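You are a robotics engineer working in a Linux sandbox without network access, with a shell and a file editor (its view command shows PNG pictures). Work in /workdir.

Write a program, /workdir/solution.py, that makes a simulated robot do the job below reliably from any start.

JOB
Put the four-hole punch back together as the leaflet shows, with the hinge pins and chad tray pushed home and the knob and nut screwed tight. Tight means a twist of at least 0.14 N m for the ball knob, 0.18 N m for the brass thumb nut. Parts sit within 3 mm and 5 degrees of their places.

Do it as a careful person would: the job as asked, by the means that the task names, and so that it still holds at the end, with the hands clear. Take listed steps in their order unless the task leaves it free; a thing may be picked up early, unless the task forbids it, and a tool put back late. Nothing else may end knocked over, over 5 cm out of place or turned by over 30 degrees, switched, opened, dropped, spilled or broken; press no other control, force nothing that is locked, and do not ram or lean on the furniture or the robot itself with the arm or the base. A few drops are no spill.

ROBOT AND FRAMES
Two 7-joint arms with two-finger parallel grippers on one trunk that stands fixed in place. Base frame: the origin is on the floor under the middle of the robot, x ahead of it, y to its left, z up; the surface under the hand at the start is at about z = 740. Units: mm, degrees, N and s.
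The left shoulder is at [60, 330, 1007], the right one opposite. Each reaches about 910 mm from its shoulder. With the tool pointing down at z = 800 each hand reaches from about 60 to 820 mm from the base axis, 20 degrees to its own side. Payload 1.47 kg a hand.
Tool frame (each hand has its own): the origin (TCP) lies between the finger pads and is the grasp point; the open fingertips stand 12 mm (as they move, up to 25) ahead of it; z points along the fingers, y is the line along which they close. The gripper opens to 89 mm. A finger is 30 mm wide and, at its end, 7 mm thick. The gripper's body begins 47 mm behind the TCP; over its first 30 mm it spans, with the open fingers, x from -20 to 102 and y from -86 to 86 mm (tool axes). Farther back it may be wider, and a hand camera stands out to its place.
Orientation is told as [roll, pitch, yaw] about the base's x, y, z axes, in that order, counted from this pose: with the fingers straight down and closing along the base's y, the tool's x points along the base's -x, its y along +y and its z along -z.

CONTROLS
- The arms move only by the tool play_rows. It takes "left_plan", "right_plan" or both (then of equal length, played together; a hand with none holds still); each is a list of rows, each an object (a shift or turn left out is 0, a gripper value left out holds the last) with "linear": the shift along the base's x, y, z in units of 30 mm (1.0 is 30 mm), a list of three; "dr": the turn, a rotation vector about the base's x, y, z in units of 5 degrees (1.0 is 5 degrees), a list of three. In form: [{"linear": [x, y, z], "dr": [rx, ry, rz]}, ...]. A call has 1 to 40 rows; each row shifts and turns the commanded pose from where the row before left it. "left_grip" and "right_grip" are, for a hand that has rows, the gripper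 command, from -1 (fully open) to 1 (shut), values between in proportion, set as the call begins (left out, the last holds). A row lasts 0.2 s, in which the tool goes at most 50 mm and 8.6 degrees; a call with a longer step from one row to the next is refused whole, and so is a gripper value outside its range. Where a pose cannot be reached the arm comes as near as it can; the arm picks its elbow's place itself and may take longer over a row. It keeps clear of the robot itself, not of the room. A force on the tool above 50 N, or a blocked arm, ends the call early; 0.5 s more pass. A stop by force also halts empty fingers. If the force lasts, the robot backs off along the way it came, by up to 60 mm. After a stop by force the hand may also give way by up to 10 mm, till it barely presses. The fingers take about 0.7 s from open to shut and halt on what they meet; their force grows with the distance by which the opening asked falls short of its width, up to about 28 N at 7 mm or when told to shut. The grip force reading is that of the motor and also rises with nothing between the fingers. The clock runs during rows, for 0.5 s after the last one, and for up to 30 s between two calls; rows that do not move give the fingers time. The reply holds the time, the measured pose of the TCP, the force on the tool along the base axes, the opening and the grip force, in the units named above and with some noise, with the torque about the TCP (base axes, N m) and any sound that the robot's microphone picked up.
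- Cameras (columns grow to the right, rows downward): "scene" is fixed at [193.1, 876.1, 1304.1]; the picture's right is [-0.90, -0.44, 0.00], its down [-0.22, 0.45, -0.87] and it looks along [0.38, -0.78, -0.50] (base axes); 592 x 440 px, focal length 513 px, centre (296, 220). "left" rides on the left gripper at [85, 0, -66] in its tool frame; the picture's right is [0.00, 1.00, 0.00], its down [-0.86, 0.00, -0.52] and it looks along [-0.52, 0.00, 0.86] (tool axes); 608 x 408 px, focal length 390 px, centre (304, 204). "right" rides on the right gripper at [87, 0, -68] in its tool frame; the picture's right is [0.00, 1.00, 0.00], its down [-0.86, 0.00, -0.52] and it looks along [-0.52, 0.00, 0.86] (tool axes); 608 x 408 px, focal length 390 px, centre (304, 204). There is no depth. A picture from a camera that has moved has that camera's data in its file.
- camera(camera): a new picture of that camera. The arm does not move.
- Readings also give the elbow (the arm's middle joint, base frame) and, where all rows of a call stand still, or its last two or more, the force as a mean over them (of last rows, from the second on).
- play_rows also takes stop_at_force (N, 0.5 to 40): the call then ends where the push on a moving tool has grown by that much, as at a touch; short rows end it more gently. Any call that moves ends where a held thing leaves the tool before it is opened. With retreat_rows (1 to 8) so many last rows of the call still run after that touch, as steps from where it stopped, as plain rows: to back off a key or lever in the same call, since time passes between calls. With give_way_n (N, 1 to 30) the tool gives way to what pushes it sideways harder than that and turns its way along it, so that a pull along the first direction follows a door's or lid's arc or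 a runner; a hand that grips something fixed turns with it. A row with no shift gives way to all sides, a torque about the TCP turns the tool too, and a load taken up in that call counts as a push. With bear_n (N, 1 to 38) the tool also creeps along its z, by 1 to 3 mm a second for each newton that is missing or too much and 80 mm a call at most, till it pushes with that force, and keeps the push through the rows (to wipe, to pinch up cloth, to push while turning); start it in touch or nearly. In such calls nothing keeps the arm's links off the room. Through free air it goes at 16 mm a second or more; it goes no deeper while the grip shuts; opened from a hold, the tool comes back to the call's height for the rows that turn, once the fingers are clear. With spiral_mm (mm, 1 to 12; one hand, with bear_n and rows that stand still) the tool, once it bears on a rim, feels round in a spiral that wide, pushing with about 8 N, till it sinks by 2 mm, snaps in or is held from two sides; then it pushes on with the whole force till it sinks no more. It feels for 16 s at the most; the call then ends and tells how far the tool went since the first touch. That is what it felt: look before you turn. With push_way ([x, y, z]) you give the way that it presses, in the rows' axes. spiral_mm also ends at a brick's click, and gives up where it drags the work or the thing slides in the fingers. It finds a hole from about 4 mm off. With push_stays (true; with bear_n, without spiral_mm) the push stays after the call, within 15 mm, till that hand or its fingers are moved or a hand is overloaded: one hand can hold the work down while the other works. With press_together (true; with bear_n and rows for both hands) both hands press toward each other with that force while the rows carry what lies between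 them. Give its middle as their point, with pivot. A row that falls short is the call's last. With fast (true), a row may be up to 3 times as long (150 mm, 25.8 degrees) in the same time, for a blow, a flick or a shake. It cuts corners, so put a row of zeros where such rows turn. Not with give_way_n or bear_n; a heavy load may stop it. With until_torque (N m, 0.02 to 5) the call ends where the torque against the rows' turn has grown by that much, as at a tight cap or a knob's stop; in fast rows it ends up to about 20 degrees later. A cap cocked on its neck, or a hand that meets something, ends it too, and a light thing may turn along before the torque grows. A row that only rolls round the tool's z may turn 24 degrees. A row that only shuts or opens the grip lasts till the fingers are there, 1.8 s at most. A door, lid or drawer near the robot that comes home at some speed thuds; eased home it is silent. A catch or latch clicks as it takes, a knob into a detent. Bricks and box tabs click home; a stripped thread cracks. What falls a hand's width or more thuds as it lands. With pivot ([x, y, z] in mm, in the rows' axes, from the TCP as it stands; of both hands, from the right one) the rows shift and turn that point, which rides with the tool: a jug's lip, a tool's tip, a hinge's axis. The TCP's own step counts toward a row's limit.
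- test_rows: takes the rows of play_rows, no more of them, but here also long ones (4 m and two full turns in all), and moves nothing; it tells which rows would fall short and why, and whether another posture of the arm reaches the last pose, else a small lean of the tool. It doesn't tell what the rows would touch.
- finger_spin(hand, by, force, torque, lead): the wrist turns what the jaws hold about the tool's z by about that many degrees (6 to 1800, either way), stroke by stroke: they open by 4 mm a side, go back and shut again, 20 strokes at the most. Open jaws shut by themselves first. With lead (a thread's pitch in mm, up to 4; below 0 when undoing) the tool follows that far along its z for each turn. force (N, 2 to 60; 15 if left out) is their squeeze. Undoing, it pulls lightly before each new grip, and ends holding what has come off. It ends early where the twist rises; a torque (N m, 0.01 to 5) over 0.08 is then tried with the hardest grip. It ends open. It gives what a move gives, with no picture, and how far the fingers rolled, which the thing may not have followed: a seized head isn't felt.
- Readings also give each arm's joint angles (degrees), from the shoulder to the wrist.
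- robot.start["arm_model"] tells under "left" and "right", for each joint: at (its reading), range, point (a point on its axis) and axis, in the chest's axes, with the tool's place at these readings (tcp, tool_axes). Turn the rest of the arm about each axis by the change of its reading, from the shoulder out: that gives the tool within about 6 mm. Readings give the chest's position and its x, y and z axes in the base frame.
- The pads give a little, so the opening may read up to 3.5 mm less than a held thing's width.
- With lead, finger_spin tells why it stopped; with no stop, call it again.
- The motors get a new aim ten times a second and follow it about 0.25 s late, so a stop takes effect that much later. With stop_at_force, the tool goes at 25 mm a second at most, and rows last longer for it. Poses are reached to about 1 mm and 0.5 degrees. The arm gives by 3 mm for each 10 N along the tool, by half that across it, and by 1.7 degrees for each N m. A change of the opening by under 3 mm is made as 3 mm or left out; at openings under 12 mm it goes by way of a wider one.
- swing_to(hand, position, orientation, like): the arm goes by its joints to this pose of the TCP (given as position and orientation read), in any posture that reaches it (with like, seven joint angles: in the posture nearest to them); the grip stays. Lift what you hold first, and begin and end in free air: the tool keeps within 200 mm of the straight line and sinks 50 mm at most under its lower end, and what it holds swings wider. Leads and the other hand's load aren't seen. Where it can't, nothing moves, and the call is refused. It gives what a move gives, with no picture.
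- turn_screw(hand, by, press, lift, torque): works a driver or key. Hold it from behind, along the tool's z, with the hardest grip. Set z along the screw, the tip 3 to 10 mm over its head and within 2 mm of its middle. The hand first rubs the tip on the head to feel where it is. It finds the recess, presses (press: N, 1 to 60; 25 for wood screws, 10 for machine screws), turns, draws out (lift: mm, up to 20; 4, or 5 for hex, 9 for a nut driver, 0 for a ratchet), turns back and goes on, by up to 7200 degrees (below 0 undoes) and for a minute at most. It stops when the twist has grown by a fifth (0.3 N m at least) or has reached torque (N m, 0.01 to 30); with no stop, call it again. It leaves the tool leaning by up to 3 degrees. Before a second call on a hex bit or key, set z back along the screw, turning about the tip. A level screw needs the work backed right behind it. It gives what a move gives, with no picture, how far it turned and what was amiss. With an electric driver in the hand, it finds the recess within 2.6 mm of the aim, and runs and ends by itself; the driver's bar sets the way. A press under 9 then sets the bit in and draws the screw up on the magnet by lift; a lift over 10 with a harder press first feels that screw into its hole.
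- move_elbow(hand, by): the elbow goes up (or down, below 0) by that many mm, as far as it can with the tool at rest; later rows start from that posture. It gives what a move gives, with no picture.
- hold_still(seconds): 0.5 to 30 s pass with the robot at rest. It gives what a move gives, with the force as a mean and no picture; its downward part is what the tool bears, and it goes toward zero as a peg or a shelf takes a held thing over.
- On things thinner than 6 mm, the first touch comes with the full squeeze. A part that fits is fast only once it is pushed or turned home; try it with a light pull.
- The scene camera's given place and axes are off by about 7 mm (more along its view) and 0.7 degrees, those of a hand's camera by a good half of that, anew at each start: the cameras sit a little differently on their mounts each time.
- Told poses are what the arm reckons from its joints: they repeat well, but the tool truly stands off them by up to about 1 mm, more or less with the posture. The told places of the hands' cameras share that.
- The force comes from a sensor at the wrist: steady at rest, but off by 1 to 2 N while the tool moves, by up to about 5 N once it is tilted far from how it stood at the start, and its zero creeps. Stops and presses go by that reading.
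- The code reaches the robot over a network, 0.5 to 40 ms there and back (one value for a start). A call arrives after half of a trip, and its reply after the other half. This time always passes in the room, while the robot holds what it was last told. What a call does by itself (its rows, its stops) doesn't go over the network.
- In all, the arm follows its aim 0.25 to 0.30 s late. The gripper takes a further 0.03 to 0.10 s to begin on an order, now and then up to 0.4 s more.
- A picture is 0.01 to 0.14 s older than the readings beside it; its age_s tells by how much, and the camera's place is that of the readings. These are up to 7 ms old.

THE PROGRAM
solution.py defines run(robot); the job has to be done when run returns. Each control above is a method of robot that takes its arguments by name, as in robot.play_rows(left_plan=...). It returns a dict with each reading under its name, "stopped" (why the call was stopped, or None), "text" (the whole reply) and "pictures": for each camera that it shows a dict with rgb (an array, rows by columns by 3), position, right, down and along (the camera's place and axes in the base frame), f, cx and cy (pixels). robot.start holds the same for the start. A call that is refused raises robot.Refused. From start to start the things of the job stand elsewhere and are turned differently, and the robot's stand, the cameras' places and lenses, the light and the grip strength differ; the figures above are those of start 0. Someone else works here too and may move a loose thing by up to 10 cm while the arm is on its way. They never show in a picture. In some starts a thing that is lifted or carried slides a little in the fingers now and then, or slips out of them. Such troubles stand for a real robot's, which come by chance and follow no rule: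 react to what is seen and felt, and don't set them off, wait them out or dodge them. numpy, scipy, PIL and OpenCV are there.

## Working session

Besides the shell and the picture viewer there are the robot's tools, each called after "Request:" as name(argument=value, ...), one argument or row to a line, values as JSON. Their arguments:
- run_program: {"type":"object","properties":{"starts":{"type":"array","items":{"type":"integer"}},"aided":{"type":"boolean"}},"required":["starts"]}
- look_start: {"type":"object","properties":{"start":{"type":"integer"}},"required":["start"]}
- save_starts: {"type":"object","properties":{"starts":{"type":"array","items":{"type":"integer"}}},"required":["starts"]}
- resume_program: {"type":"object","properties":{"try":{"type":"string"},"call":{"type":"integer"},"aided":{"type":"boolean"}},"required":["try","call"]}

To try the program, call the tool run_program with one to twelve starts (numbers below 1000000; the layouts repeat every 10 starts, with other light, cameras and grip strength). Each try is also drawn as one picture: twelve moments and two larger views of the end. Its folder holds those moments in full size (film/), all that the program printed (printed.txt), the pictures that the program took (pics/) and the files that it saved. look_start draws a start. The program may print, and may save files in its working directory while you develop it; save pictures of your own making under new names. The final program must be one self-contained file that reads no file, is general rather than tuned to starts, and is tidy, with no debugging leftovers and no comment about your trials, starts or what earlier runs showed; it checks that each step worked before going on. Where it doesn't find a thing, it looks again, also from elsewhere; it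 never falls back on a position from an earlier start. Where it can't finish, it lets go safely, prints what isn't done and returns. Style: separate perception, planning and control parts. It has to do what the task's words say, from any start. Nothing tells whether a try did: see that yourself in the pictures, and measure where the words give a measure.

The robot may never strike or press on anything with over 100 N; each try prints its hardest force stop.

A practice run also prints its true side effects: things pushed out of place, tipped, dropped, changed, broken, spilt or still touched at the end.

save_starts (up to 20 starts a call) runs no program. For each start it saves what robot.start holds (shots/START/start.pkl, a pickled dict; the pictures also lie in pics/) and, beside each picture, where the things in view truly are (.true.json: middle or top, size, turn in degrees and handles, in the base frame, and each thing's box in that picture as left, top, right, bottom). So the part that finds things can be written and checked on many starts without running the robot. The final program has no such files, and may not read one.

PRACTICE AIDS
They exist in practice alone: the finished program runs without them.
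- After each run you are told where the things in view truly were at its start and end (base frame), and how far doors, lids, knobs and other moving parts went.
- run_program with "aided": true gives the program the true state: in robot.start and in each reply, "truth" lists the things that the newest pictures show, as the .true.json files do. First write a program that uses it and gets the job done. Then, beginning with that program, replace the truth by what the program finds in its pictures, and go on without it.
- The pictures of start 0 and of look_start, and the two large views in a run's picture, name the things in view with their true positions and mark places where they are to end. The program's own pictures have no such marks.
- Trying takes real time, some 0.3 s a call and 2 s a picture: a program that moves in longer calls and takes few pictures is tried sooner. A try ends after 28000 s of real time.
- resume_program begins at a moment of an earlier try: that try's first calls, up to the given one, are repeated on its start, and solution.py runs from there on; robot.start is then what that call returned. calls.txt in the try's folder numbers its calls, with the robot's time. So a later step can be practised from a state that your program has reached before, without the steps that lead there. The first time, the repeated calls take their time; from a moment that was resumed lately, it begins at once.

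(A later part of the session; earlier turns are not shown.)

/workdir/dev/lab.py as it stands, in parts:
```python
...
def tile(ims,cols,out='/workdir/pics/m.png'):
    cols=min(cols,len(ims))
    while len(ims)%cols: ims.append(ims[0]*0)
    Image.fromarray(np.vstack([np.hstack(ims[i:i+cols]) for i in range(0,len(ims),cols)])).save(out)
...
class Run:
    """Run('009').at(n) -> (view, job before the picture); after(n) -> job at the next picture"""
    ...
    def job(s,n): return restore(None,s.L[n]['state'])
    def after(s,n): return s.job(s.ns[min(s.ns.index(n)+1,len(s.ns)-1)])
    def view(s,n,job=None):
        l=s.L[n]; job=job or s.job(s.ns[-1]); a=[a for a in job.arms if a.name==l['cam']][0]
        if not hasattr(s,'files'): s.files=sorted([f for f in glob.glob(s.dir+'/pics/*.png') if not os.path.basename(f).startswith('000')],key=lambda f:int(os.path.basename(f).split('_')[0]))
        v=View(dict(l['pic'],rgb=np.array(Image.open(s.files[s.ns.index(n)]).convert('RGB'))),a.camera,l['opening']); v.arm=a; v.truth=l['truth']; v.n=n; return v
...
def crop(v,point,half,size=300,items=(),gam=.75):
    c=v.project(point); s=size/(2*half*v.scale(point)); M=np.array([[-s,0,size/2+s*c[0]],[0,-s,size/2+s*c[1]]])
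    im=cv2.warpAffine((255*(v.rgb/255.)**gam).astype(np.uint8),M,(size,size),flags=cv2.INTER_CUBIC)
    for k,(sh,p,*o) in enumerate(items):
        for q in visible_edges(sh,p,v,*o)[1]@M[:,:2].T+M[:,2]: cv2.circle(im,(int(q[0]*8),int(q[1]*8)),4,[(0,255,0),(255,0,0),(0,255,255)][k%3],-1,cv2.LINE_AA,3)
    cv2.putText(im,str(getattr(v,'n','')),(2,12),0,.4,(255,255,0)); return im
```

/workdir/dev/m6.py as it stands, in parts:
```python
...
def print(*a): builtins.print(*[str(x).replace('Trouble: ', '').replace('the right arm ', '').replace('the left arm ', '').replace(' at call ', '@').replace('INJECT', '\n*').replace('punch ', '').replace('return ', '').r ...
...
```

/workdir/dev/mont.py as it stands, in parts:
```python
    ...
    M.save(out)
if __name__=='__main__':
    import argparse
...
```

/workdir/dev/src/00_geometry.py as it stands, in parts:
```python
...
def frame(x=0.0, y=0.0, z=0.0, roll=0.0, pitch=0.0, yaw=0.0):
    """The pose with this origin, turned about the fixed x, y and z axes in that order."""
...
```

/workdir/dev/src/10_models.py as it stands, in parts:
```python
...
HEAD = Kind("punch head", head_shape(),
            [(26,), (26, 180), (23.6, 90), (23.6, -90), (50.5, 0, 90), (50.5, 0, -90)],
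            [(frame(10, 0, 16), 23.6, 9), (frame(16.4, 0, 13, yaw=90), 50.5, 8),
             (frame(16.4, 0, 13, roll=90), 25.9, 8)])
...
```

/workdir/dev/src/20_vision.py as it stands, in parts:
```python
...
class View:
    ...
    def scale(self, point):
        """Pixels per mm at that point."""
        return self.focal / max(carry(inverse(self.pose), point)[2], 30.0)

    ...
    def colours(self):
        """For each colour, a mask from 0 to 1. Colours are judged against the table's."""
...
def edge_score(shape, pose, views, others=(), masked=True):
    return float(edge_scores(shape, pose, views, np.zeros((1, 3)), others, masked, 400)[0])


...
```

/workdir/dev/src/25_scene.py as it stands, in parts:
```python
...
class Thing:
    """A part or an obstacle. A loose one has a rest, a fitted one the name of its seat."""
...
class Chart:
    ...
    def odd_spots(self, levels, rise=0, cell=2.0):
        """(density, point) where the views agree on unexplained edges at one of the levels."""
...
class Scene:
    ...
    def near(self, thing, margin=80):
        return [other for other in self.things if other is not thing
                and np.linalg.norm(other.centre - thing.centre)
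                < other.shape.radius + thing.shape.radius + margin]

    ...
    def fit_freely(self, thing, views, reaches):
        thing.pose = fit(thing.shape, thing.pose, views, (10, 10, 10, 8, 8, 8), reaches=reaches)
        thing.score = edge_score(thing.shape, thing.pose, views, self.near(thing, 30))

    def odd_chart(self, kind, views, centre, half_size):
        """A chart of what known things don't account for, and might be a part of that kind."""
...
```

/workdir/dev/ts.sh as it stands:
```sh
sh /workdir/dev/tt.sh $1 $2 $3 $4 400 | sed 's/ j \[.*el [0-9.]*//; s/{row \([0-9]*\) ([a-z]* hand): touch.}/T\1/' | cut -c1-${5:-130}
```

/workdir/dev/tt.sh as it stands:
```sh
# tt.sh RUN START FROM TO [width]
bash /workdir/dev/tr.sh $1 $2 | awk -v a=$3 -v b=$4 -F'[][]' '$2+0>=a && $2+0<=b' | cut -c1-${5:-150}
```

Request:
run_program(
  starts=[130,139,133,136],
  aided=true,
)

```text
start 130: the program ran to its end; ended at 1674 s after 1000 calls; force stops 0; side effects: none; picture: runs/036_start130/film.png
truly, at the start (base frame, mm): punch bed middle [619.0, 12.0, 799.0], turned -91.0 degrees; punch head middle [495.0, -112.0, 759.0], turned -136.0 degrees; return spring middle [655.0, 514.0, 757.0], turned 33.0 degrees; punch pin middle [854.0, 255.0, 770.0], turned -107.0 degrees; punch head middle [538.0, -408.0, 759.0], turned 96.0 degrees; return spring middle [612.0, 383.0, 757.0], turned 24.0 degrees; punch pin middle [760.0, 410.0, 770.0], turned 25.0 degrees; punch head middle [572.0, -241.0, 759.0], turned -97.0 degrees; return spring middle [427.0, 99.0, 757.0], turned -95.0 degrees; punch pin middle [611.0, 327.0, 770.0], turned 36.0 degrees; punch head middle [684.0, -309.0, 759.0], turned 123.0 degrees; return spring middle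 [714.0, 364.0, 757.0], turned 38.0 degrees; punch pin middle [705.0, 485.0, 770.0], turned 6.0 degrees; punch lever plate middle [456.0, 292.0, 758.0], turned -91.0 degrees; hinge pin middle [419.0, 51.0, 754.0], turned -37.0 degrees; hinge pin middle [359.0, -25.0, 754.0], turned -8.0 degrees
truly, at the end (base frame, mm): punch bed middle [619.0, 12.0, 799.0], turned -91.0 degrees; punch head middle [629.0, -28.0, 785.0], turned -91.0 degrees; punch pin middle [854.0, 255.0, 770.0], turned -107.0 degrees; punch head middle [628.0, -108.0, 785.0], turned -91.0 degrees; return spring middle [614.0, 52.0, 804.0], turned -55.0 degrees; punch pin middle [612.0, -108.0, 801.0], turned -2.0 degrees; punch head middle [632.0, 132.0, 785.0], turned -91.0 degrees; return spring middle [547.0, 134.0, 771.0], turned 158.0 degrees; punch pin middle [614.0, 51.0, 801.0], turned -68.0 degrees; punch head middle [631.0, 52.0, 785.0], turned -89.0 degrees; return spring middle [614.0, -27.0, 804.0], turned 51.0 degrees; punch pin middle [613.0, -28.0, 801.0], turned -41.0 degrees; punch lever plate middle [456.0, 292.0, 758.0], turned -91.0 degrees; hinge pin middle [419.0, 51.0, 754.0], turned -37.0 degrees; hinge pin middle [359.0, -25.0, 754.0], turned -8.0 degrees; paper stop middle [546.0, 125.0, 753.0], turned -87.0 degrees

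* head 1 18/45. @81 
* head 2 14/24. @134 
* head 3 14/22. @188 
* head 4 3/24. @283 
* spring 1 34/46. @352 
* spring 2 9/16. @416 
* spring 3 21/31. @478 
* spring 4 19/28. @530 LOST spring 4 no loose spring is to be seen pin has slipped from fingers. @854 
* pin 2 5/39. @911 
* pin 3 5/29. @964

start 139: the program ran to its end; ended at 1296 s after 647 calls; force stops 0; side effects: big punch head2 on the floor; big punch drawer is still touched; picture: runs/036_start139/film.png
truly, at the start (base frame, mm): punch bed middle [527.0, -241.0, 791.0], turned -95.0 degrees; punch head middle [480.0, -471.0, 751.0], turned 4.0 degrees; return spring middle [429.0, 209.0, 749.0], turned -103.0 degrees; punch pin middle [658.0, 75.0, 762.0], turned -146.0 degrees; punch head middle [466.0, -585.0, 751.0], turned 130.0 degrees; return spring middle [451.0, -161.0, 749.0], turned -82.0 degrees; punch pin middle [731.0, 123.0, 762.0], turned -101.0 degrees; punch head middle [435.0, -660.0, 751.0], turned 31.0 degrees; return spring middle [654.0, 251.0, 749.0], turned -82.0 degrees; punch pin middle [651.0, 10.0, 762.0], turned -140.0 degrees; punch head middle [597.0, -583.0, 751.0], turned 162.0 degrees; return spring middle [470.0, -27.0, 749.0], turned 68.0 degrees; punch pin middle [661.0, 217.0, 762.0], turned -174.0 degrees; punch lever plate middle [377.0, 31.0, 750.0], turned -95.0 degrees; hinge pin middle [300.0, -146.0, 746.0], turned -34.0 degrees; hinge pin middle [406.0, -163.0, 746.0], turned 14.0 degrees
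truly, at the end (base frame, mm): punch bed middle [527.0, -241.0, 791.0], turned -95.0 degrees; punch head middle [534.0, -282.0, 777.0], turned -95.0 degrees; return spring middle [429.0, 209.0, 749.0], turned -103.0 degrees; punch pin middle [658.0, 75.0, 762.0], turned -146.0 degrees; punch head middle [541.0, -202.0, 777.0], turned -95.0 degrees; return spring middle [510.0, -360.0, 796.0], turned -79.0 degrees; punch pin middle [731.0, 123.0, 762.0], turned -101.0 degrees; punch head middle [527.0, -361.0, 777.0], turned -95.0 degrees; return spring middle [470.0, -27.0, 749.0], turned 68.0 degrees; punch pin middle [661.0, 217.0, 762.0], turned -174.0 degrees; punch lever plate middle [377.0, 31.0, 750.0], turned -95.0 degrees; hinge pin middle [300.0, -146.0, 746.0], turned -34.0 degrees; hinge pin middle [406.0, -163.0, 746.0], turned 14.0 degrees; paper stop middle [350.0, -189.0, 745.0], turned 88.0 degrees; chad tray middle [230.0, -484.0, 750.0], turned 113.0 degrees; ball knob middle [346.0, -289.0, 758.0], turned 4.0 degrees

* head 1 46/57. @81 
* head 2 24/33. @181 stopped in row 22 (right hand): held thing @244 
* head 3 2/18. @308 
* head 4 6/32. @373 LOST head 4 no loose head is to be seen 
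* spring 1 27/29. @640 springs
    if (seat.kind is SPRING and seat.name in self.done and self.near_focus(seat)
                                                           ~~~~~~~~~~~~~~~^^^^^^
  File "solution.py", line 2372, in near_focus
    np.linalg.norm(self.scene.pose_of(seat)[:2, 3] - self.focus[:2]) < 70
                          ~~~~~~~~~~~~~~~~~~^^^^^^
  File "solution.py", line 1038, in pose_of
    (self.fitted(seat.base) if seat.base else self.bed).pose @ seat.place
           ^^^^^^^^^^^^^^^^^^^^^^^^^^^^^^^^^^^^^^^^^^^^^^^^^^^^^^^^
AttributeError: 'NoneType' object has no attribute 'pose'

start 133: the program ran to its end; ended at 1515 s after 935 calls; force stops 0; side effects: none; picture: runs/036_start133/film.png
truly, at the start (base frame, mm): punch bed middle [555.0, 28.0, 797.0], turned -91.0 degrees; punch head middle [454.0, -278.0, 758.0], turned 134.0 degrees; return spring middle [521.0, 514.0, 756.0], turned -148.0 degrees; punch pin middle [681.0, 476.0, 769.0], turned -63.0 degrees; punch head middle [658.0, -275.0, 758.0], turned -32.0 degrees; return spring middle [494.0, 345.0, 756.0], turned -86.0 degrees; punch pin middle [464.0, 308.0, 769.0], turned 49.0 degrees; punch head middle [367.0, -1.0, 758.0], turned 162.0 degrees; return spring middle [704.0, 351.0, 756.0], turned 89.0 degrees; punch pin middle [729.0, 432.0, 769.0], turned 12.0 degrees; punch head middle [554.0, -382.0, 758.0], turned -58.0 degrees; return spring middle [552.0, 372.0, 756.0], turned -26.0 degrees; punch pin middle [497.0, 402.0, 769.0], turned 119.0 degrees; punch lever plate middle [343.0, 324.0, 756.0], turned -81.0 degrees; hinge pin middle [392.0, 79.0, 752.0], turned 7.0 degrees; hinge pin middle [339.0, 132.0, 752.0], turned 8.0 degrees
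truly, at the end (base frame, mm): punch bed middle [555.0, 28.0, 797.0], turned -91.0 degrees; punch head middle [567.0, 148.0, 784.0], turned -91.0 degrees; return spring middle [548.0, -11.0, 803.0], turned 176.0 degrees; punch pin middle [547.0, -92.0, 800.0], turned -109.0 degrees; punch head middle [564.0, -92.0, 784.0], turned -90.0 degrees; return spring middle [549.0, 68.0, 803.0], turned -118.0 degrees; punch pin middle [444.0, 309.0, 769.0], turned 46.0 degrees; punch head middle [565.0, -12.0, 784.0], turned -92.0 degrees; return spring middle [547.0, -92.0, 803.0], turned 47.0 degrees; punch pin middle [549.0, 67.0, 800.0], turned 4.0 degrees; punch head middle [566.0, 68.0, 784.0], turned -90.0 degrees; return spring middle [502.0, 147.0, 782.0], turned 53.0 degrees; punch pin middle [548.0, -11.0, 800.0], turned 70.0 degrees; punch lever plate middle [343.0, 324.0, 756.0], turned -81.0 degrees; hinge pin middle [392.0, 79.0, 752.0], turned 7.0 degrees; hinge pin middle [339.0, 132.0, 752.0], turned 8.0 degrees

* head 1 21/71. @82 
* head 2 24/29. @140 
* head 3 1/36. @195 head 3 does not go in. @271 
* head 4 17/18. @348 
* spring 1 45/48. @430 
* spring 2 35/37. @466 
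* spring 3 11/30. @528 
* spring 4 19/27. @580 LOST spring 4 no loose spring is to be seen 
* pin 1 23/44. @792 
* pin 2 4/31. @845 
* pin 3 4/22. @898

start 136: the program ran to its end; ended at 1348 s after 592 calls; force stops 0; side effects: none; picture: runs/036_start136/film.png
truly, at the start (base frame, mm): punch bed middle [549.0, 173.0, 796.0], turned -86.0 degrees; punch head middle [443.0, 56.0, 756.0], turned -109.0 degrees; return spring middle [524.0, 587.0, 754.0], turned -92.0 degrees; punch pin middle [440.0, 259.0, 767.0], turned 108.0 degrees; punch head middle [531.0, -136.0, 756.0], turned 109.0 degrees; return spring middle [637.0, 428.0, 754.0], turned 22.0 degrees; punch pin middle [485.0, 411.0, 767.0], turned 75.0 degrees; punch head middle [582.0, -205.0, 756.0], turned 91.0 degrees; return spring middle [469.0, 489.0, 754.0], turned 112.0 degrees; punch pin middle [562.0, 596.0, 767.0], turned -3.0 degrees; punch head middle [753.0, -115.0, 756.0], turned 19.0 degrees; return spring middle [428.0, 118.0, 754.0], turned -160.0 degrees; punch pin middle [387.0, 144.0, 767.0], turned -63.0 degrees; punch lever plate middle [358.0, 422.0, 755.0], turned -85.0 degrees; hinge pin middle [324.0, 219.0, 751.0], turned -26.0 degrees; hinge pin middle [336.0, 94.0, 751.0], turned -3.0 degrees
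truly, at the end (base frame, mm): punch bed middle [549.0, 173.0, 796.0], turned -86.0 degrees; punch head middle [556.0, 214.0, 782.0], turned -86.0 degrees; return spring middle [524.0, 587.0, 754.0], turned -92.0 degrees; punch pin middle [440.0, 259.0, 767.0], turned 108.0 degrees; punch head middle [464.0, 239.0, 767.0], turned -176.0 degrees; return spring middle [548.0, 50.0, 801.0], turned -54.0 degrees; punch pin middle [485.0, 411.0, 767.0], turned 75.0 degrees; punch head middle [562.0, 134.0, 782.0], turned -86.0 degrees; return spring middle [469.0, 489.0, 754.0], turned 112.0 degrees; punch pin middle [562.0, 596.0, 767.0], turned -3.0 degrees; punch head middle [568.0, 54.0, 782.0], turned -85.0 degrees; return spring middle [428.0, 118.0, 754.0], turned -160.0 degrees; punch pin middle [387.0, 144.0, 767.0], turned -63.0 degrees; punch lever plate middle [358.0, 422.0, 755.0], turned -85.0 degrees; hinge pin middle [324.0, 219.0, 751.0], turned -26.0 degrees; hinge pin middle [336.0, 94.0, 751.0], turned -3.0 degrees

* head 1 9/66. @82 
* head 2 40/41. @142 
* head 3 35/41. @203 LOST head 4 no loose head is to be seen 
* spring 1 40/44. @582 springs
    if (seat.kind is SPRING and seat.name in self.done and self.near_focus(seat)
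                                                           ~~~~~~~~~~~~~~~^^^^^^
  File "solution.py", line 2372, in near_focus
    np.linalg.norm(self.scene.pose_of(seat)[:2, 3] - self.focus[:2]) < 70
                          ~~~~~~~~~~~~~~~~~~^^^^^^
  File "solution.py", line 1038, in pose_of
    (self.fitted(seat.base) if seat.base else self.bed).pose @ seat.place
           ^^^^^^^^^^^^^^^^^^^^^^^^^^^^^^^^^^^^^^^^^^^^^^^^^^^^^^^^
AttributeError: 'NoneType' object has no attribute 'pose'
```

```bash
cd /workdir/dev; cat w.py | head -30; f() { sh ts.sh 036 $1 $2 $3 150 | grep -v ' [rl] [0-9]* ' | grep -v 'held\|refit\|insert\|shortfall\|update' | head -$4; }; f 136 200 600 24; echo; f 133 580 700 12; echo; f 130 530 640 10; sh ts.sh 036 139 364 378 120; python w.py 036_start136:203-260:464,239,767:60:4 036_start133:580-640:502,147,782:50:4 036_start130:530-600:547,134,771:50:4
```

```text
exec(open('/workdir/dev/lab.py').read())
# w.py RUN:from-to:x,y,z:half[:count] ... crops round a point from the views that show it
ims=[]
for a in sys.argv[1:]:
    r,rg,p,h,*c=a.split(':'); R=Run(r); lo,hi=map(int,rg.split('-')); p=np.array(eval(p),float); k=0
    for n in R.ns:
        if lo<=n<=hi:
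            v,j=R.at(n)
            if v.shows(v.project(p[None]))[0]:
                ims.append(crop(v,p,float(h),250)); k+=1
                if k>=int((c or [3])[0]): break
tile(ims,4 if len(ims)%3 else 3)
[203] INJECT punch head 3
[203] TROUBLE
[203] ===== recover 203
[204] NOT FITTED punch head 3
[208] NOT FITTED punch head 3
[211] NOT FITTED punch head 3
[220] look_for punch head False [(-0.1,[383.0,418.0,773.0],5,0),(-0.13,[382.0,443.0,760.0],2,0)]
[229] look_for punch head False [(-0.1,[463.0,241.0,768.0],3,34),(-0.1,[464.0,243.0,765.0],2,35)]
[229] look_for punch pin False [(0.05,[369.0,423.0,749.0],1,0),(0.0,[652.0,56.0,749.0],1,0)]
[238] look_for punch head False [(-0.05,[329.0,-52.0,757.0],3,0),(-0.11,[329.0,-24.0,755.0],2,0)]
[247] look_for punch head False [(-0.1,[466.0,245.0,751.0],5,40),(-0.1,[459.0,240.0,763.0],3,23)]
[247] look_for punch pin False [(0.05,[664.0,-25.0,749.0],1,0),(0.03,[647.0,303.0,749.0],1,0)]
[256] look_for punch head False [(-0.16,[461.0,244.0,755.0],2,0),(-0.16,[461.0,242.0,755.0],3,0)]
[256] look_for punch pin False [(0.21,[440.0,260.0,767.0],0,0),(-0.0,[650.0,85.0,749.0],1,0)]
[265] look_for punch pin True [(0.21,[439.0,262.0,767.0],0,5),(0.21,[439.0,262.0,767.0],0,5)]
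[265] ===== punch head 3
[269] pick punch head [443.71 57.13 756.44] left 1.4 [ 0. 0. -18.71] [0. 0. 4.4] [10. 0. 31.88]
[273] confirms punch head [ 0.38 0.84 0. 0. 0. -0.17] 0.71 True
[293] ===== punch head 4
[303] look_for punch head False [(-0.12,[462.0,242.0,755.0],2,0),(-0.14,[461.0,242.0,756.0],0,0)]
[312] look_for punch head False [(-0.06,[458.0,240.0,746.0],5,27),(-0.1,[461.0,241.0,762.0],4,23)]
[312] look_for punch pin False [(0.22,[440.0,259.0,767.0],0,0),(0.07,[656.0,75.0,749.0],1,0)]
[321] look_for punch head False [(-0.06,[462.0,236.0,755.0],3,0),(-0.06,[462.0,238.0,755.0],2,0)]
[321] look_for punch pin False [(-0.02,[646.0,255.0,749.0],1,0),(-0.07,[461.0,256.0,749.0],1,0)]

[580] INJECT return spring 4
[580] TROUBLE
[580] ===== recover 580
[581] NOT FITTED return spring 4
[585] NOT FITTED return spring 4
[588] NOT FITTED return spring 4
[597] look_for return spring False [(-0.06,[469.0,39.0,756.0],0,0),(-0.13,[468.0,42.0,756.0],0,0)]
[609] look_for return spring False [(-0.16,[647.0,94.0,750.0],1,0),(-0.2,[660.0,40.0,750.0],1,0)]
[620] look_for return spring False [(-0.23,[657.0,-16.0,750.0],1,0),(-0.35,[638.0,-13.0,756.0],0,0)]
[620] ===== return spring 4
[629] look_for return spring False [(-0.14,[641.0,42.0,750.0],1,0),(-0.15,[639.0,-48.0,750.0],1,0)]
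[638] look_for return spring False [(-0.11,[658.0,60.0,750.0],1,0),(-0.12,[358.0,323.0,750.0],1,0)]

[530] INJECT return spring 4
[530] TROUBLE
[530] ===== recover 530
[531] NOT FITTED return spring 4
[535] NOT FITTED return spring 4
[538] NOT FITTED return spring 4
[547] look_for return spring False [(-0.05,[470.0,289.0,751.0],1,0),(-0.06,[499.0,-21.0,756.0],0,0)]
[559] look_for return spring False [(-0.0,[506.0,-34.0,756.0],0,0),(-0.04,[499.0,-35.0,751.0],1,0)]
[570] look_for return spring False [(-0.0,[548.0,135.0,771.0],0,1),(-0.01,[548.0,135.0,771.0],0,1)]
[579] look_for return spring False [(-0.03,[549.0,136.0,756.0],0,0),(-0.13,[504.0,-24.0,756.0],0,0)]
[365] 681.7 r 5 [240.2,-384.8,796.4] [0.1,-19.9,-152.5] F [0.5,-1.6,0.2] w 66.8 0.0 
[366] 683.7 r 7 {5} [240.6,-384.7,766.5] [0.0,-20.0,-152.4] F [0.6,-1.6,0.0] w 66.8 0.0 
[367] 685.4 r 1 {g: 1.0} [240.4,-384.7,766.5] [0.0,-20.0,-152.4] F [0.5,-1.8,0.1] w 50.9 24.8 
[368] 686.5 r 3 [239.0,-384.4,791.4] [0.0,-19.9,-152.4] F [0.4,-1.6,-1.8] w 50.9 25.1 
[370] 688.5 r 6 [272.0,-291.6,819.0] [-0.1,-20.0,-129.7] F [0.0,-1.9,-1.7] w 50.9 24.7 
[371] 690.4 r 3 {g: -0.32} [296.2,-222.8,819.6] [0.0,-20.2,-113.2] F [-0.4,-2.0,-0.4] w 58.8 0.0 {'heard': 'thud,thud,th
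[372] 691.7 r 3 [296.1,-222.8,819.6] [0.0,-20.2,-112.7] F [-0.3,-2.0,-0.4] w 58.8 0.1 
[373] 692.9 r 1 {g: 1.0} [296.1,-222.8,819.6] [0.0,-20.2,-112.7] F [-0.4,-1.9,-0.3] w 0.0 20.0 
[373] INJECT punch head 4
[373] TROUBLE
[373] ===== recover 373
[375] 698.3 r 19 [288.6,-223.9,979.1] [-0.2,20.1,14.7] F [0.8,-1.4,0.1] w 0.0 20.1 
[376] 699.6 r 1 {g: -1.0} [288.6,-223.9,979.1] [-0.2,20.1,14.7] F [0.6,-1.6,0.0] w 88.3 0.1 
```

View /workdir/pics/m.png

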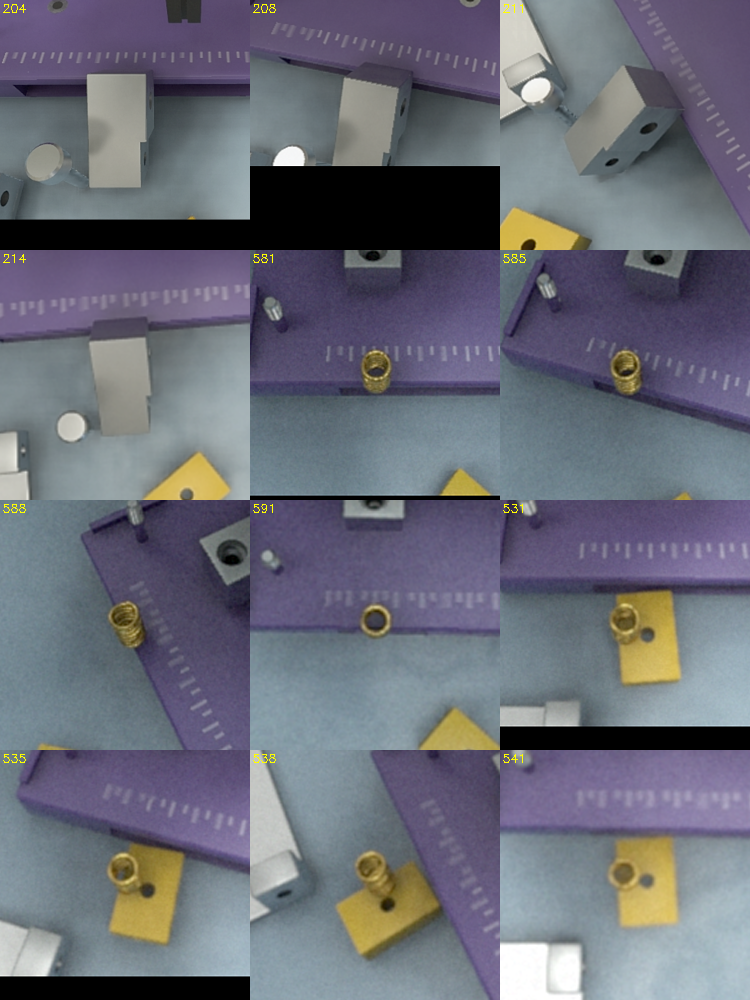

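```bash
cd /workdir/dev; sh ts.sh 036 139 60 372 200 | grep 'pick\|heard\|INJ\|held thing' | cut -c1-200; grep update ../runs/036_start139/trace.txt | tr ' ' '\n' | grep -i 'head\|\[\|tray' | tr '\n' ' ' | cut -c1-1500; python -c "
exec(open('lab.py').read())
R=Run('036_start139'); j=R.job(R.ns[30]); print(cv2.boxPoints(cv2.minAreaRect(j.scene.table_outline)))"; python w.py 036_start139:350-366:240,-385,750:100:2  036_start139:376-400:260,-300,750:180:2; sed -n '/^def visible_edges/,$p' src/20_vision.py
```

```text
[66] pick punch head [ 435.1 -660.67 751.13] right 7.3 [ 0. 0. 120.9] [ 0. 0. -5.] [-3.5 0. 31.88]
[79] 123.2 r 3 {g: 0.28} [480.9,-356.4,918.3] [0.0,0.3,-5.1] F [0.0,-0.3,0.0] w 31.6 0.1 {'heard': 'thud'}
[81] INJECT punch head 1
[138] pick punch head [ 596.95 -582.68 751.13] right 8.0 [ 0. 0. -108.16] [ 0. 0. -5.] [ 4. 0. 35.93]
[167] pick punch head [ 465.67 -585.39 751.13] right 1.8 [ 0. 0. -140.] [ 0. 0. -4.94] [10. 0. 31.88]
[181] INJECT punch head 2
[232] pick punch head [ 479.99 -471.06 751.13] right 2.5 [ 0. 0. 94.37] [ 0. 0. -4.94] [10. 0. 31.88]
[244] 457.4 r 40 [396.8,-388.5,826.4] [0.2,-0.2,-158.9] F [-0.3,-0.5,0.1] w 0.0 20.1 {row 22 (right hand): the held thing left the tool; the commanded pose is now the measured one'}
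[254] pick punch head [ 388.79 -445.13 749.93] right 21.7 [ -0. 60. -55.32] [ 0. -30. 135.] [-7. 16.4 29.33]
[273] pick punch head [360. 240. 751.13] right 1.4 [ 0. 0. 45.] [ 0. 0. -4.94] [10. 0. 31.88]
[294] pick punch head [ 405.49 -325.1 749.93] right 16.7 [ -0. 50. -125.46] [ 0. -40. -90.] [ 2.36 -16.4 28.03]
[308] INJECT punch head 3
[319] pick punch head [ 385.31 -369.75 749.93] right 17.8 [ 0. -40. -98.11] [ -0. 50. -90.] [ -3.96 -16.4 26.43]
[339] pick punch head [320. -60. 751.13] right 2.2 [0. 0. 0.] [ 0. 0. -4.96] [10. 0. 31.88]
[359] pick punch head [ 229.99 -390.24 751.13] right 16.6 [ 0. -20. -152.4] [ -0. -20. -0.] [ -1.55 -16.4 30.29]
[371] 690.4 r 3 {g: -0.32} [296.2,-222.8,819.6] [0.0,-20.2,-113.2] F [-0.4,-2.0,-0.4] w 58.8 0.0 {'heard': 'thud,thud,thud'}
[60] tray(304,-471)0/0.58 head(435,-660)0/0.56 head(596,-582)0/0.53 head(479,-470)0/0.55 head(465,-585)0/0.58 [98] head(596,-582)0/0.53 head(465,-585)0/0.58 head(479,-470)0/0.54 [125] head(596,-582)0/0.53 head(465,-585)0/0.58 head(479,-470)0/0.55 [134] head(596,-582)0/0.53 head(465,-585)0/0.58 head(479,-470)0/0.55 [191] head(479,-470)0/0.55 head(405,-325)2/0.50 [219] head(479,-471)0/0.55 head(405,-325)2/0.48 [228] head(479,-471)0/0.55 head(405,-325)2/0.49 [254] head(405,-325)2/0.49 tray(228,-484)0/0.52 head(388,-445)3/0.46 head(230,-390)0/0.61 [319] tray(228,-484)0/0.52 head(229,-390)0/0.61 head(385,-369)3/0.55 [383] tray(228,-484)0/0.52 [392] tray(228,-484)0/0.52 [401] tray(228,-484)0/0.52 [410] tray(228,-484)0/0.52 [430] tray(228,-484)0/0.52 [441] tray(228,-484)0/0.52 [475] tray(228,-484)0/0.52 [502] tray(228,-484)0/0.52 [520] tray(228,-484)0/0.52 [531] tray(228,-484)0/0.52 [540] tray(229,-485)0/0.53 [567] tray(228,-485)0/0.57 [594] tray(228,-485)0/0.57 [603] tray(228,-485)0/0.57 [622] tray(228,-485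)0/0.57 
[[ 179.12 -691.09]
 [ 776.   -745.36]
 [ 890.2   510.81]
 [ 293.31  565.07]]
def visible_edges(shape, pose, view, others=(), masked=True):
    """The shape's edge points that the view shows, their pixels and their pixel normals."""
    eye = carry(inverse(pose), view.eye)
    chosen = np.flatnonzero(shape.facing(eye))
    points = carry(pose, shape.points[chosen])
    pixels = view.project(points)
    inside = ((pixels > 3) & (pixels < np.array(view.rgb.shape[1::-1]) - 4)).all(1)
    keep = inside & view.shows(pixels) if masked else inside
    chosen, points, pixels = chosen[keep], points[keep], pixels[keep]
    keep = ~shape.hides(shape.points[chosen], eye, -0.15)
    for other in others:
        back = inverse(other.pose)
        keep[keep] = ~other.shape.hides(carry(back, points[keep]), carry(back, view.eye), -0.1)
    along = view.project(points + shape.tangents[chosen] @ pose[:3, :3].T * 0.1) - pixels
    normals = unit(along)[:, ::-1] * [1, -1]
    return shape.points[chosen[keep]], pixels[keep], normals[keep]


def doubled(normals):
    return np.stack([normals[:, 0] ** 2 - normals[:, 1] ** 2, 2 * normals.prod(1)], 1)


def nearest_edges(image, pixels, normals, reach):
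    """Looks along each normal for an image edge; gives its offset and a weight for it."""
    offsets = np.arange(-reach - 1.5, reach + 1.51, 0.5)
    lines = pixels[:, None] + offsets[:, None] * normals[:, None]
    sideways = normals[:, None, ::-1] * [1, -1]
    profile = sum(sample(image, lines + k * sideways) for k in (-2, -1, 0, 1, 2)) / 5
    slope = np.linalg.norm(profile[:, 3:] - profile[:, :-3], axis=2) / 1.5
    before, here, after = slope[:, :-2], slope[:, 1:-1], slope[:, 2:]
    places = offsets[1:-4] + 0.75
    peaks = (here >= before) & (here > after)
    best = np.argmax(peaks * np.sqrt(here) * np.exp(-0.7 * (places / reach) ** 2), axis=1)
    rows = np.arange(len(pixels))
    a, b, c = before[rows, best], here[rows, best], after[rows, best]
    fine = np.clip(0.25 * (c - a) / np.maximum(2 * b - a - c, 1e-6), -0.25, 0.25)
    return places[best] + fine, peaks[rows, best] * b ** 2 / (b ** 2 + 25)


class Matches:
    """Edge points of a shape, paired with the edges found next to them in one view.

    Over a long reach, and for a spring, only the outline of the shape's colour is used.
    """

    def __init__(self, shape, pose, view, reach, others=(), masked=True):
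        points, pixels, normals = visible_edges(shape, pose, view, others, masked)
        image = view.matte if shape is PIN.shape else view.channels
        if len(pixels) and (reach > 5 or shape is SPRING.shape):
            cover = view.cover(shape.coloured, pose)
            outer = sample(cover, pixels + 2 * normals) != sample(cover, pixels - 2 * normals)
            points, pixels, normals = points[outer], pixels[outer], normals[outer]
            image = view.coils if reach <= 5 else 60 * view.colours[shape.colour][..., None]
        self.view, self.points, self.normals = view, points, normals
        self.targets, self.weights = pixels, np.zeros(0)
        if len(pixels):
            offsets, self.weights = nearest_edges(image, pixels, normals, reach)
            self.targets = pixels + offsets[:, None] * normals

    def errors(self, pose):
        pixels = self.view.project(carry(pose, self.points))
        return ((pixels - self.targets) * self.normals).sum(1)


def solve(errors, weights, start, spread, tolerance):
    """Robust least squares over values that are expected within `spread` of zero."""
    values, spread = np.array(start, float), np.asarray(spread, float)
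    free = np.flatnonzero(spread > 0)
    base = errors(values)
    nudges = np.eye(len(values))[free] * 1e-3
    slopes = np.stack([(errors(values + nudge) - base) / 1e-3 for nudge in nudges], 1)
    stiffness, step = 1 / spread[free] ** 2, np.zeros(len(free))
    for _ in range(6):
        trust = weights / (1 + ((base + slopes @ step) / tolerance) ** 2) ** 2
        step = -np.linalg.solve(slopes.T @ (slopes * trust[:, None]) + np.diag(stiffness),
                                slopes.T @ (trust * base) + stiffness * values[free])
    values[free] += step
    return values


def fit(shape, pose, views, spread, others=(), axes=None, reaches=(4, 3, 2, 1.5)):
    """Moves the pose onto the edges in the views.

    `spread` tells how far it may be off in shift and turn, about `axes` (by default
    the base's axes, set in the shape's middle).
    """
    axes = frame(*carry(pose, shape.centre)) if axes is None else axes
    local, values = inverse(axes) @ pose, np.zeros(6)
    for reach in reaches:
        matches = [Matches(shape, pose, view, reach, others) for view in views]
        values = solve(
            lambda v: np.concatenate([m.errors(axes @ frame(*v) @ local) for m in matches]),
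            np.concatenate([m.weights for m in matches]), values, spread, 0.7 * reach)
        pose = axes @ frame(*values) @ local
    return pose


def calibrate(views, shape, pose):
    """Corrects the cameras' mounts from views of one thing and of the fingers.

    Gives the thing's pose.
    """
    cameras = list({view.camera: None for view in views})
    tips = [fingertips_shape(view.opening) for view in views]
    spread = [10, 10, 10, 0, 0, 5] + [3, 3, 6, 0.5, 0.5, 0.5] * len(cameras)
    first_view = len(spread)
    spread += [0.25] * 3 * len(views)

    def poses(values):
        for camera, correction in zip(cameras, values[6:first_view].reshape(-1, 6)):
            camera.correction = frame(*correction)
        thing = pose @ frame(*values[:6])
        return ([shifted(thing, play) for play in values[first_view:].reshape(-1, 3)]
                + [view.tool for view in views])

    values = np.zeros(len(spread))
    for reach in (40, 28, 18, 12, 8, 6, 4, 3, 2, 1.5):
        matches = [Matches(shape, at, view, reach) for view, at in zip(views, poses(values))]
        matches += [Matches(t, v.tool, v, reach + 1, masked=False) for t, v in zip(tips, views)]
        weights = [m.weights * (1 if i < len(views) else 0.1) for i, m in enumerate(matches)]
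        values = solve(lambda v: np.concatenate([m.errors(at) for m, at in zip(matches, poses(v))]),
                       np.concatenate(weights), values, spread, 0.7 * reach)
    poses(values)
    return pose @ frame(*values[:6])


def edge_scores(shape, pose, views, shifts, others=(), masked=True, most=120):
    """For each shift of the pose, how well the shape's edges agree with the views, to 1."""
    total, count = np.zeros(len(shifts)), 0
    for view in views:
        points, _, normals = visible_edges(shape, pose, view, others, masked)
        if len(points):
            stride = 1 + len(points) // most
            pixels = view.project(carry(pose, points[::stride]) + shifts[:, None])
            coiled = shape is SPRING.shape and view.scale(pose[:3, 3]) > 1.8
            image = "blurred_coils" if coiled else "matte" if shape is PIN.shape else "channels"
            agreement = sample(view.directions(image), pixels) * doubled(normals[::stride])
            total += agreement.sum(2).mean(1) * len(points)
            count += len(points)
    return total / (count + 8)


def edge_score(shape, pose, views, others=(), masked=True):
    return float(edge_scores(shape, pose, views, np.zeros((1, 3)), others, masked, 400)[0])


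def support(shape, pose, view, others):
    """The length of the shape's edges that show in the view, less a part of those that don't.

    Edges that lie on one another in the picture count once.
    """
    _, pixels, normals = visible_edges(shape, pose, view, others)
    if not len(pixels):
        return 0.0
    image = view.directions("matte" if shape is PIN.shape else "channels")
    agreement = sample(image, pixels + np.arange(-2, 3)[:, None, None] * normals) * doubled(normals)
    apart = np.linalg.norm(pixels - pixels[:, None], axis=2) / view.scale(pose[:3, 3])
    return (agreement.sum(2).max(0) - 0.35) @ (3 / np.exp(-apart ** 2 / 2.9).sum(1))


def search(shape, poses, views, shifts, others):
    """Tries each pose with each shift; gives the best score and its pose."""
    scores = np.array([edge_scores(shape, pose, views, shifts, others) for pose in poses])
    i, j = np.unravel_index(scores.argmax(), scores.shape)
    return scores[i, j], shifted(poses[i], shifts[j])


def grid(radius, step, axes=(0, 1)):
    """Shifts that fill a circle (or a ball) across the given axes."""
    line = np.arange(-int(radius / step), int(radius / step) + 1) * step
    shifts = np.zeros((len(line) ** len(axes), 3))
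    shifts[:, axes] = np.stack(np.meshgrid(*[line] * len(axes)), -1).reshape(len(shifts), -1)
    return shifts[np.linalg.norm(shifts, axis=1) <= radius]
```

View /workdir/pics/m.png

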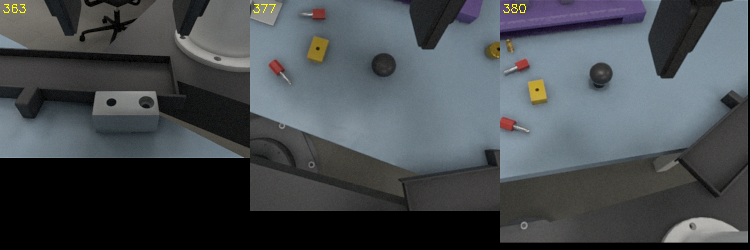

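```bash
cd /workdir/dev; cat > t49.py <<'E'
exec(open("lab.py").read())
def triple(R,last):
    k=R.ns.index(last); j=R.after(last); return j.scene,[R.view(n,j) for n in R.ns[k-2:k+1]]
if __name__=='__main__':
  ims=[]
  R=Run('036_start136')
  for last in (229,247,312):
    sc,V=triple(R,last); p=np.array([464,239,767.])
    best=[]
    for yaw,rest in itertools.product((0,180),HEAD.rests[2:4]):
        th=Thing(HEAD,frame(*p,pitch=-33,yaw=4)@frame(z=-11.8,yaw=yaw)@rest.pose,rest)
        sc.fit_freely(th,V,(5,5,4,3,2,1.5)); best.append((th.score,th))
    th=max(best,key=first)[1]
    print(last,[round(b[0],2) for b in best],th.centre,[v.scale(p).round(1) for v in V],[t.kind.name for t in sc.near(th,0)])
    ch=sc.odd_chart(HEAD,V,p,60)
    print('   wiped',edge_score(HEAD.shape,th.pose,V,sc.near(th)), sorted(ch.odd_spots(range(6,80,4)),key=first)[-2:])
    if last==229:
        for v in V: ims.append(crop(v,p,50,200,[(HEAD.shape,th.pose)]))
        for v in V: v.rgb=np.uint8(np.dstack([v.wiped*255,v.colours['odd']*255,v.wiped*0])); ims.append(crop(v,p,50,200))
  tile(ims,6)
E
python t49.py
```

```text
229 [0.45, 0.56, 0.35, 0.4] [463.78 239.38 767.48] [np.float64(1.5), np.float64(1.5), np.float64(1.6)] ['bed', 'leaflet stand']
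   wiped 0.3908898058364465 [(np.float32(0.035092957), array([404.  , 219.  , 821.44])), (np.float32(0.26915002), array([444.  , 245.  , 765.44]))]
247 [0.45, 0.59, 0.35, 0.35] [463.63 239.38 767.64] [np.float64(1.6), np.float64(1.6), np.float64(1.7)] ['bed', 'leaflet stand']
   wiped 0.47257297168620466 [(np.float32(0.015544523), array([502.  , 271.  , 769.44])), (np.float32(0.22424968), array([450.  , 249.  , 773.44]))]
312 [0.45, 0.59, 0.36, 0.42] [463.98 239.32 766.88] [np.float64(1.5), np.float64(1.5), np.float64(1.6)] ['bed', 'leaflet stand']
   wiped 0.40926454609449253 [(np.float32(0.039948124), array([404.  , 221.  , 821.44])), (np.float32(0.27143994), array([444.  , 247.  , 765.44]))]
```

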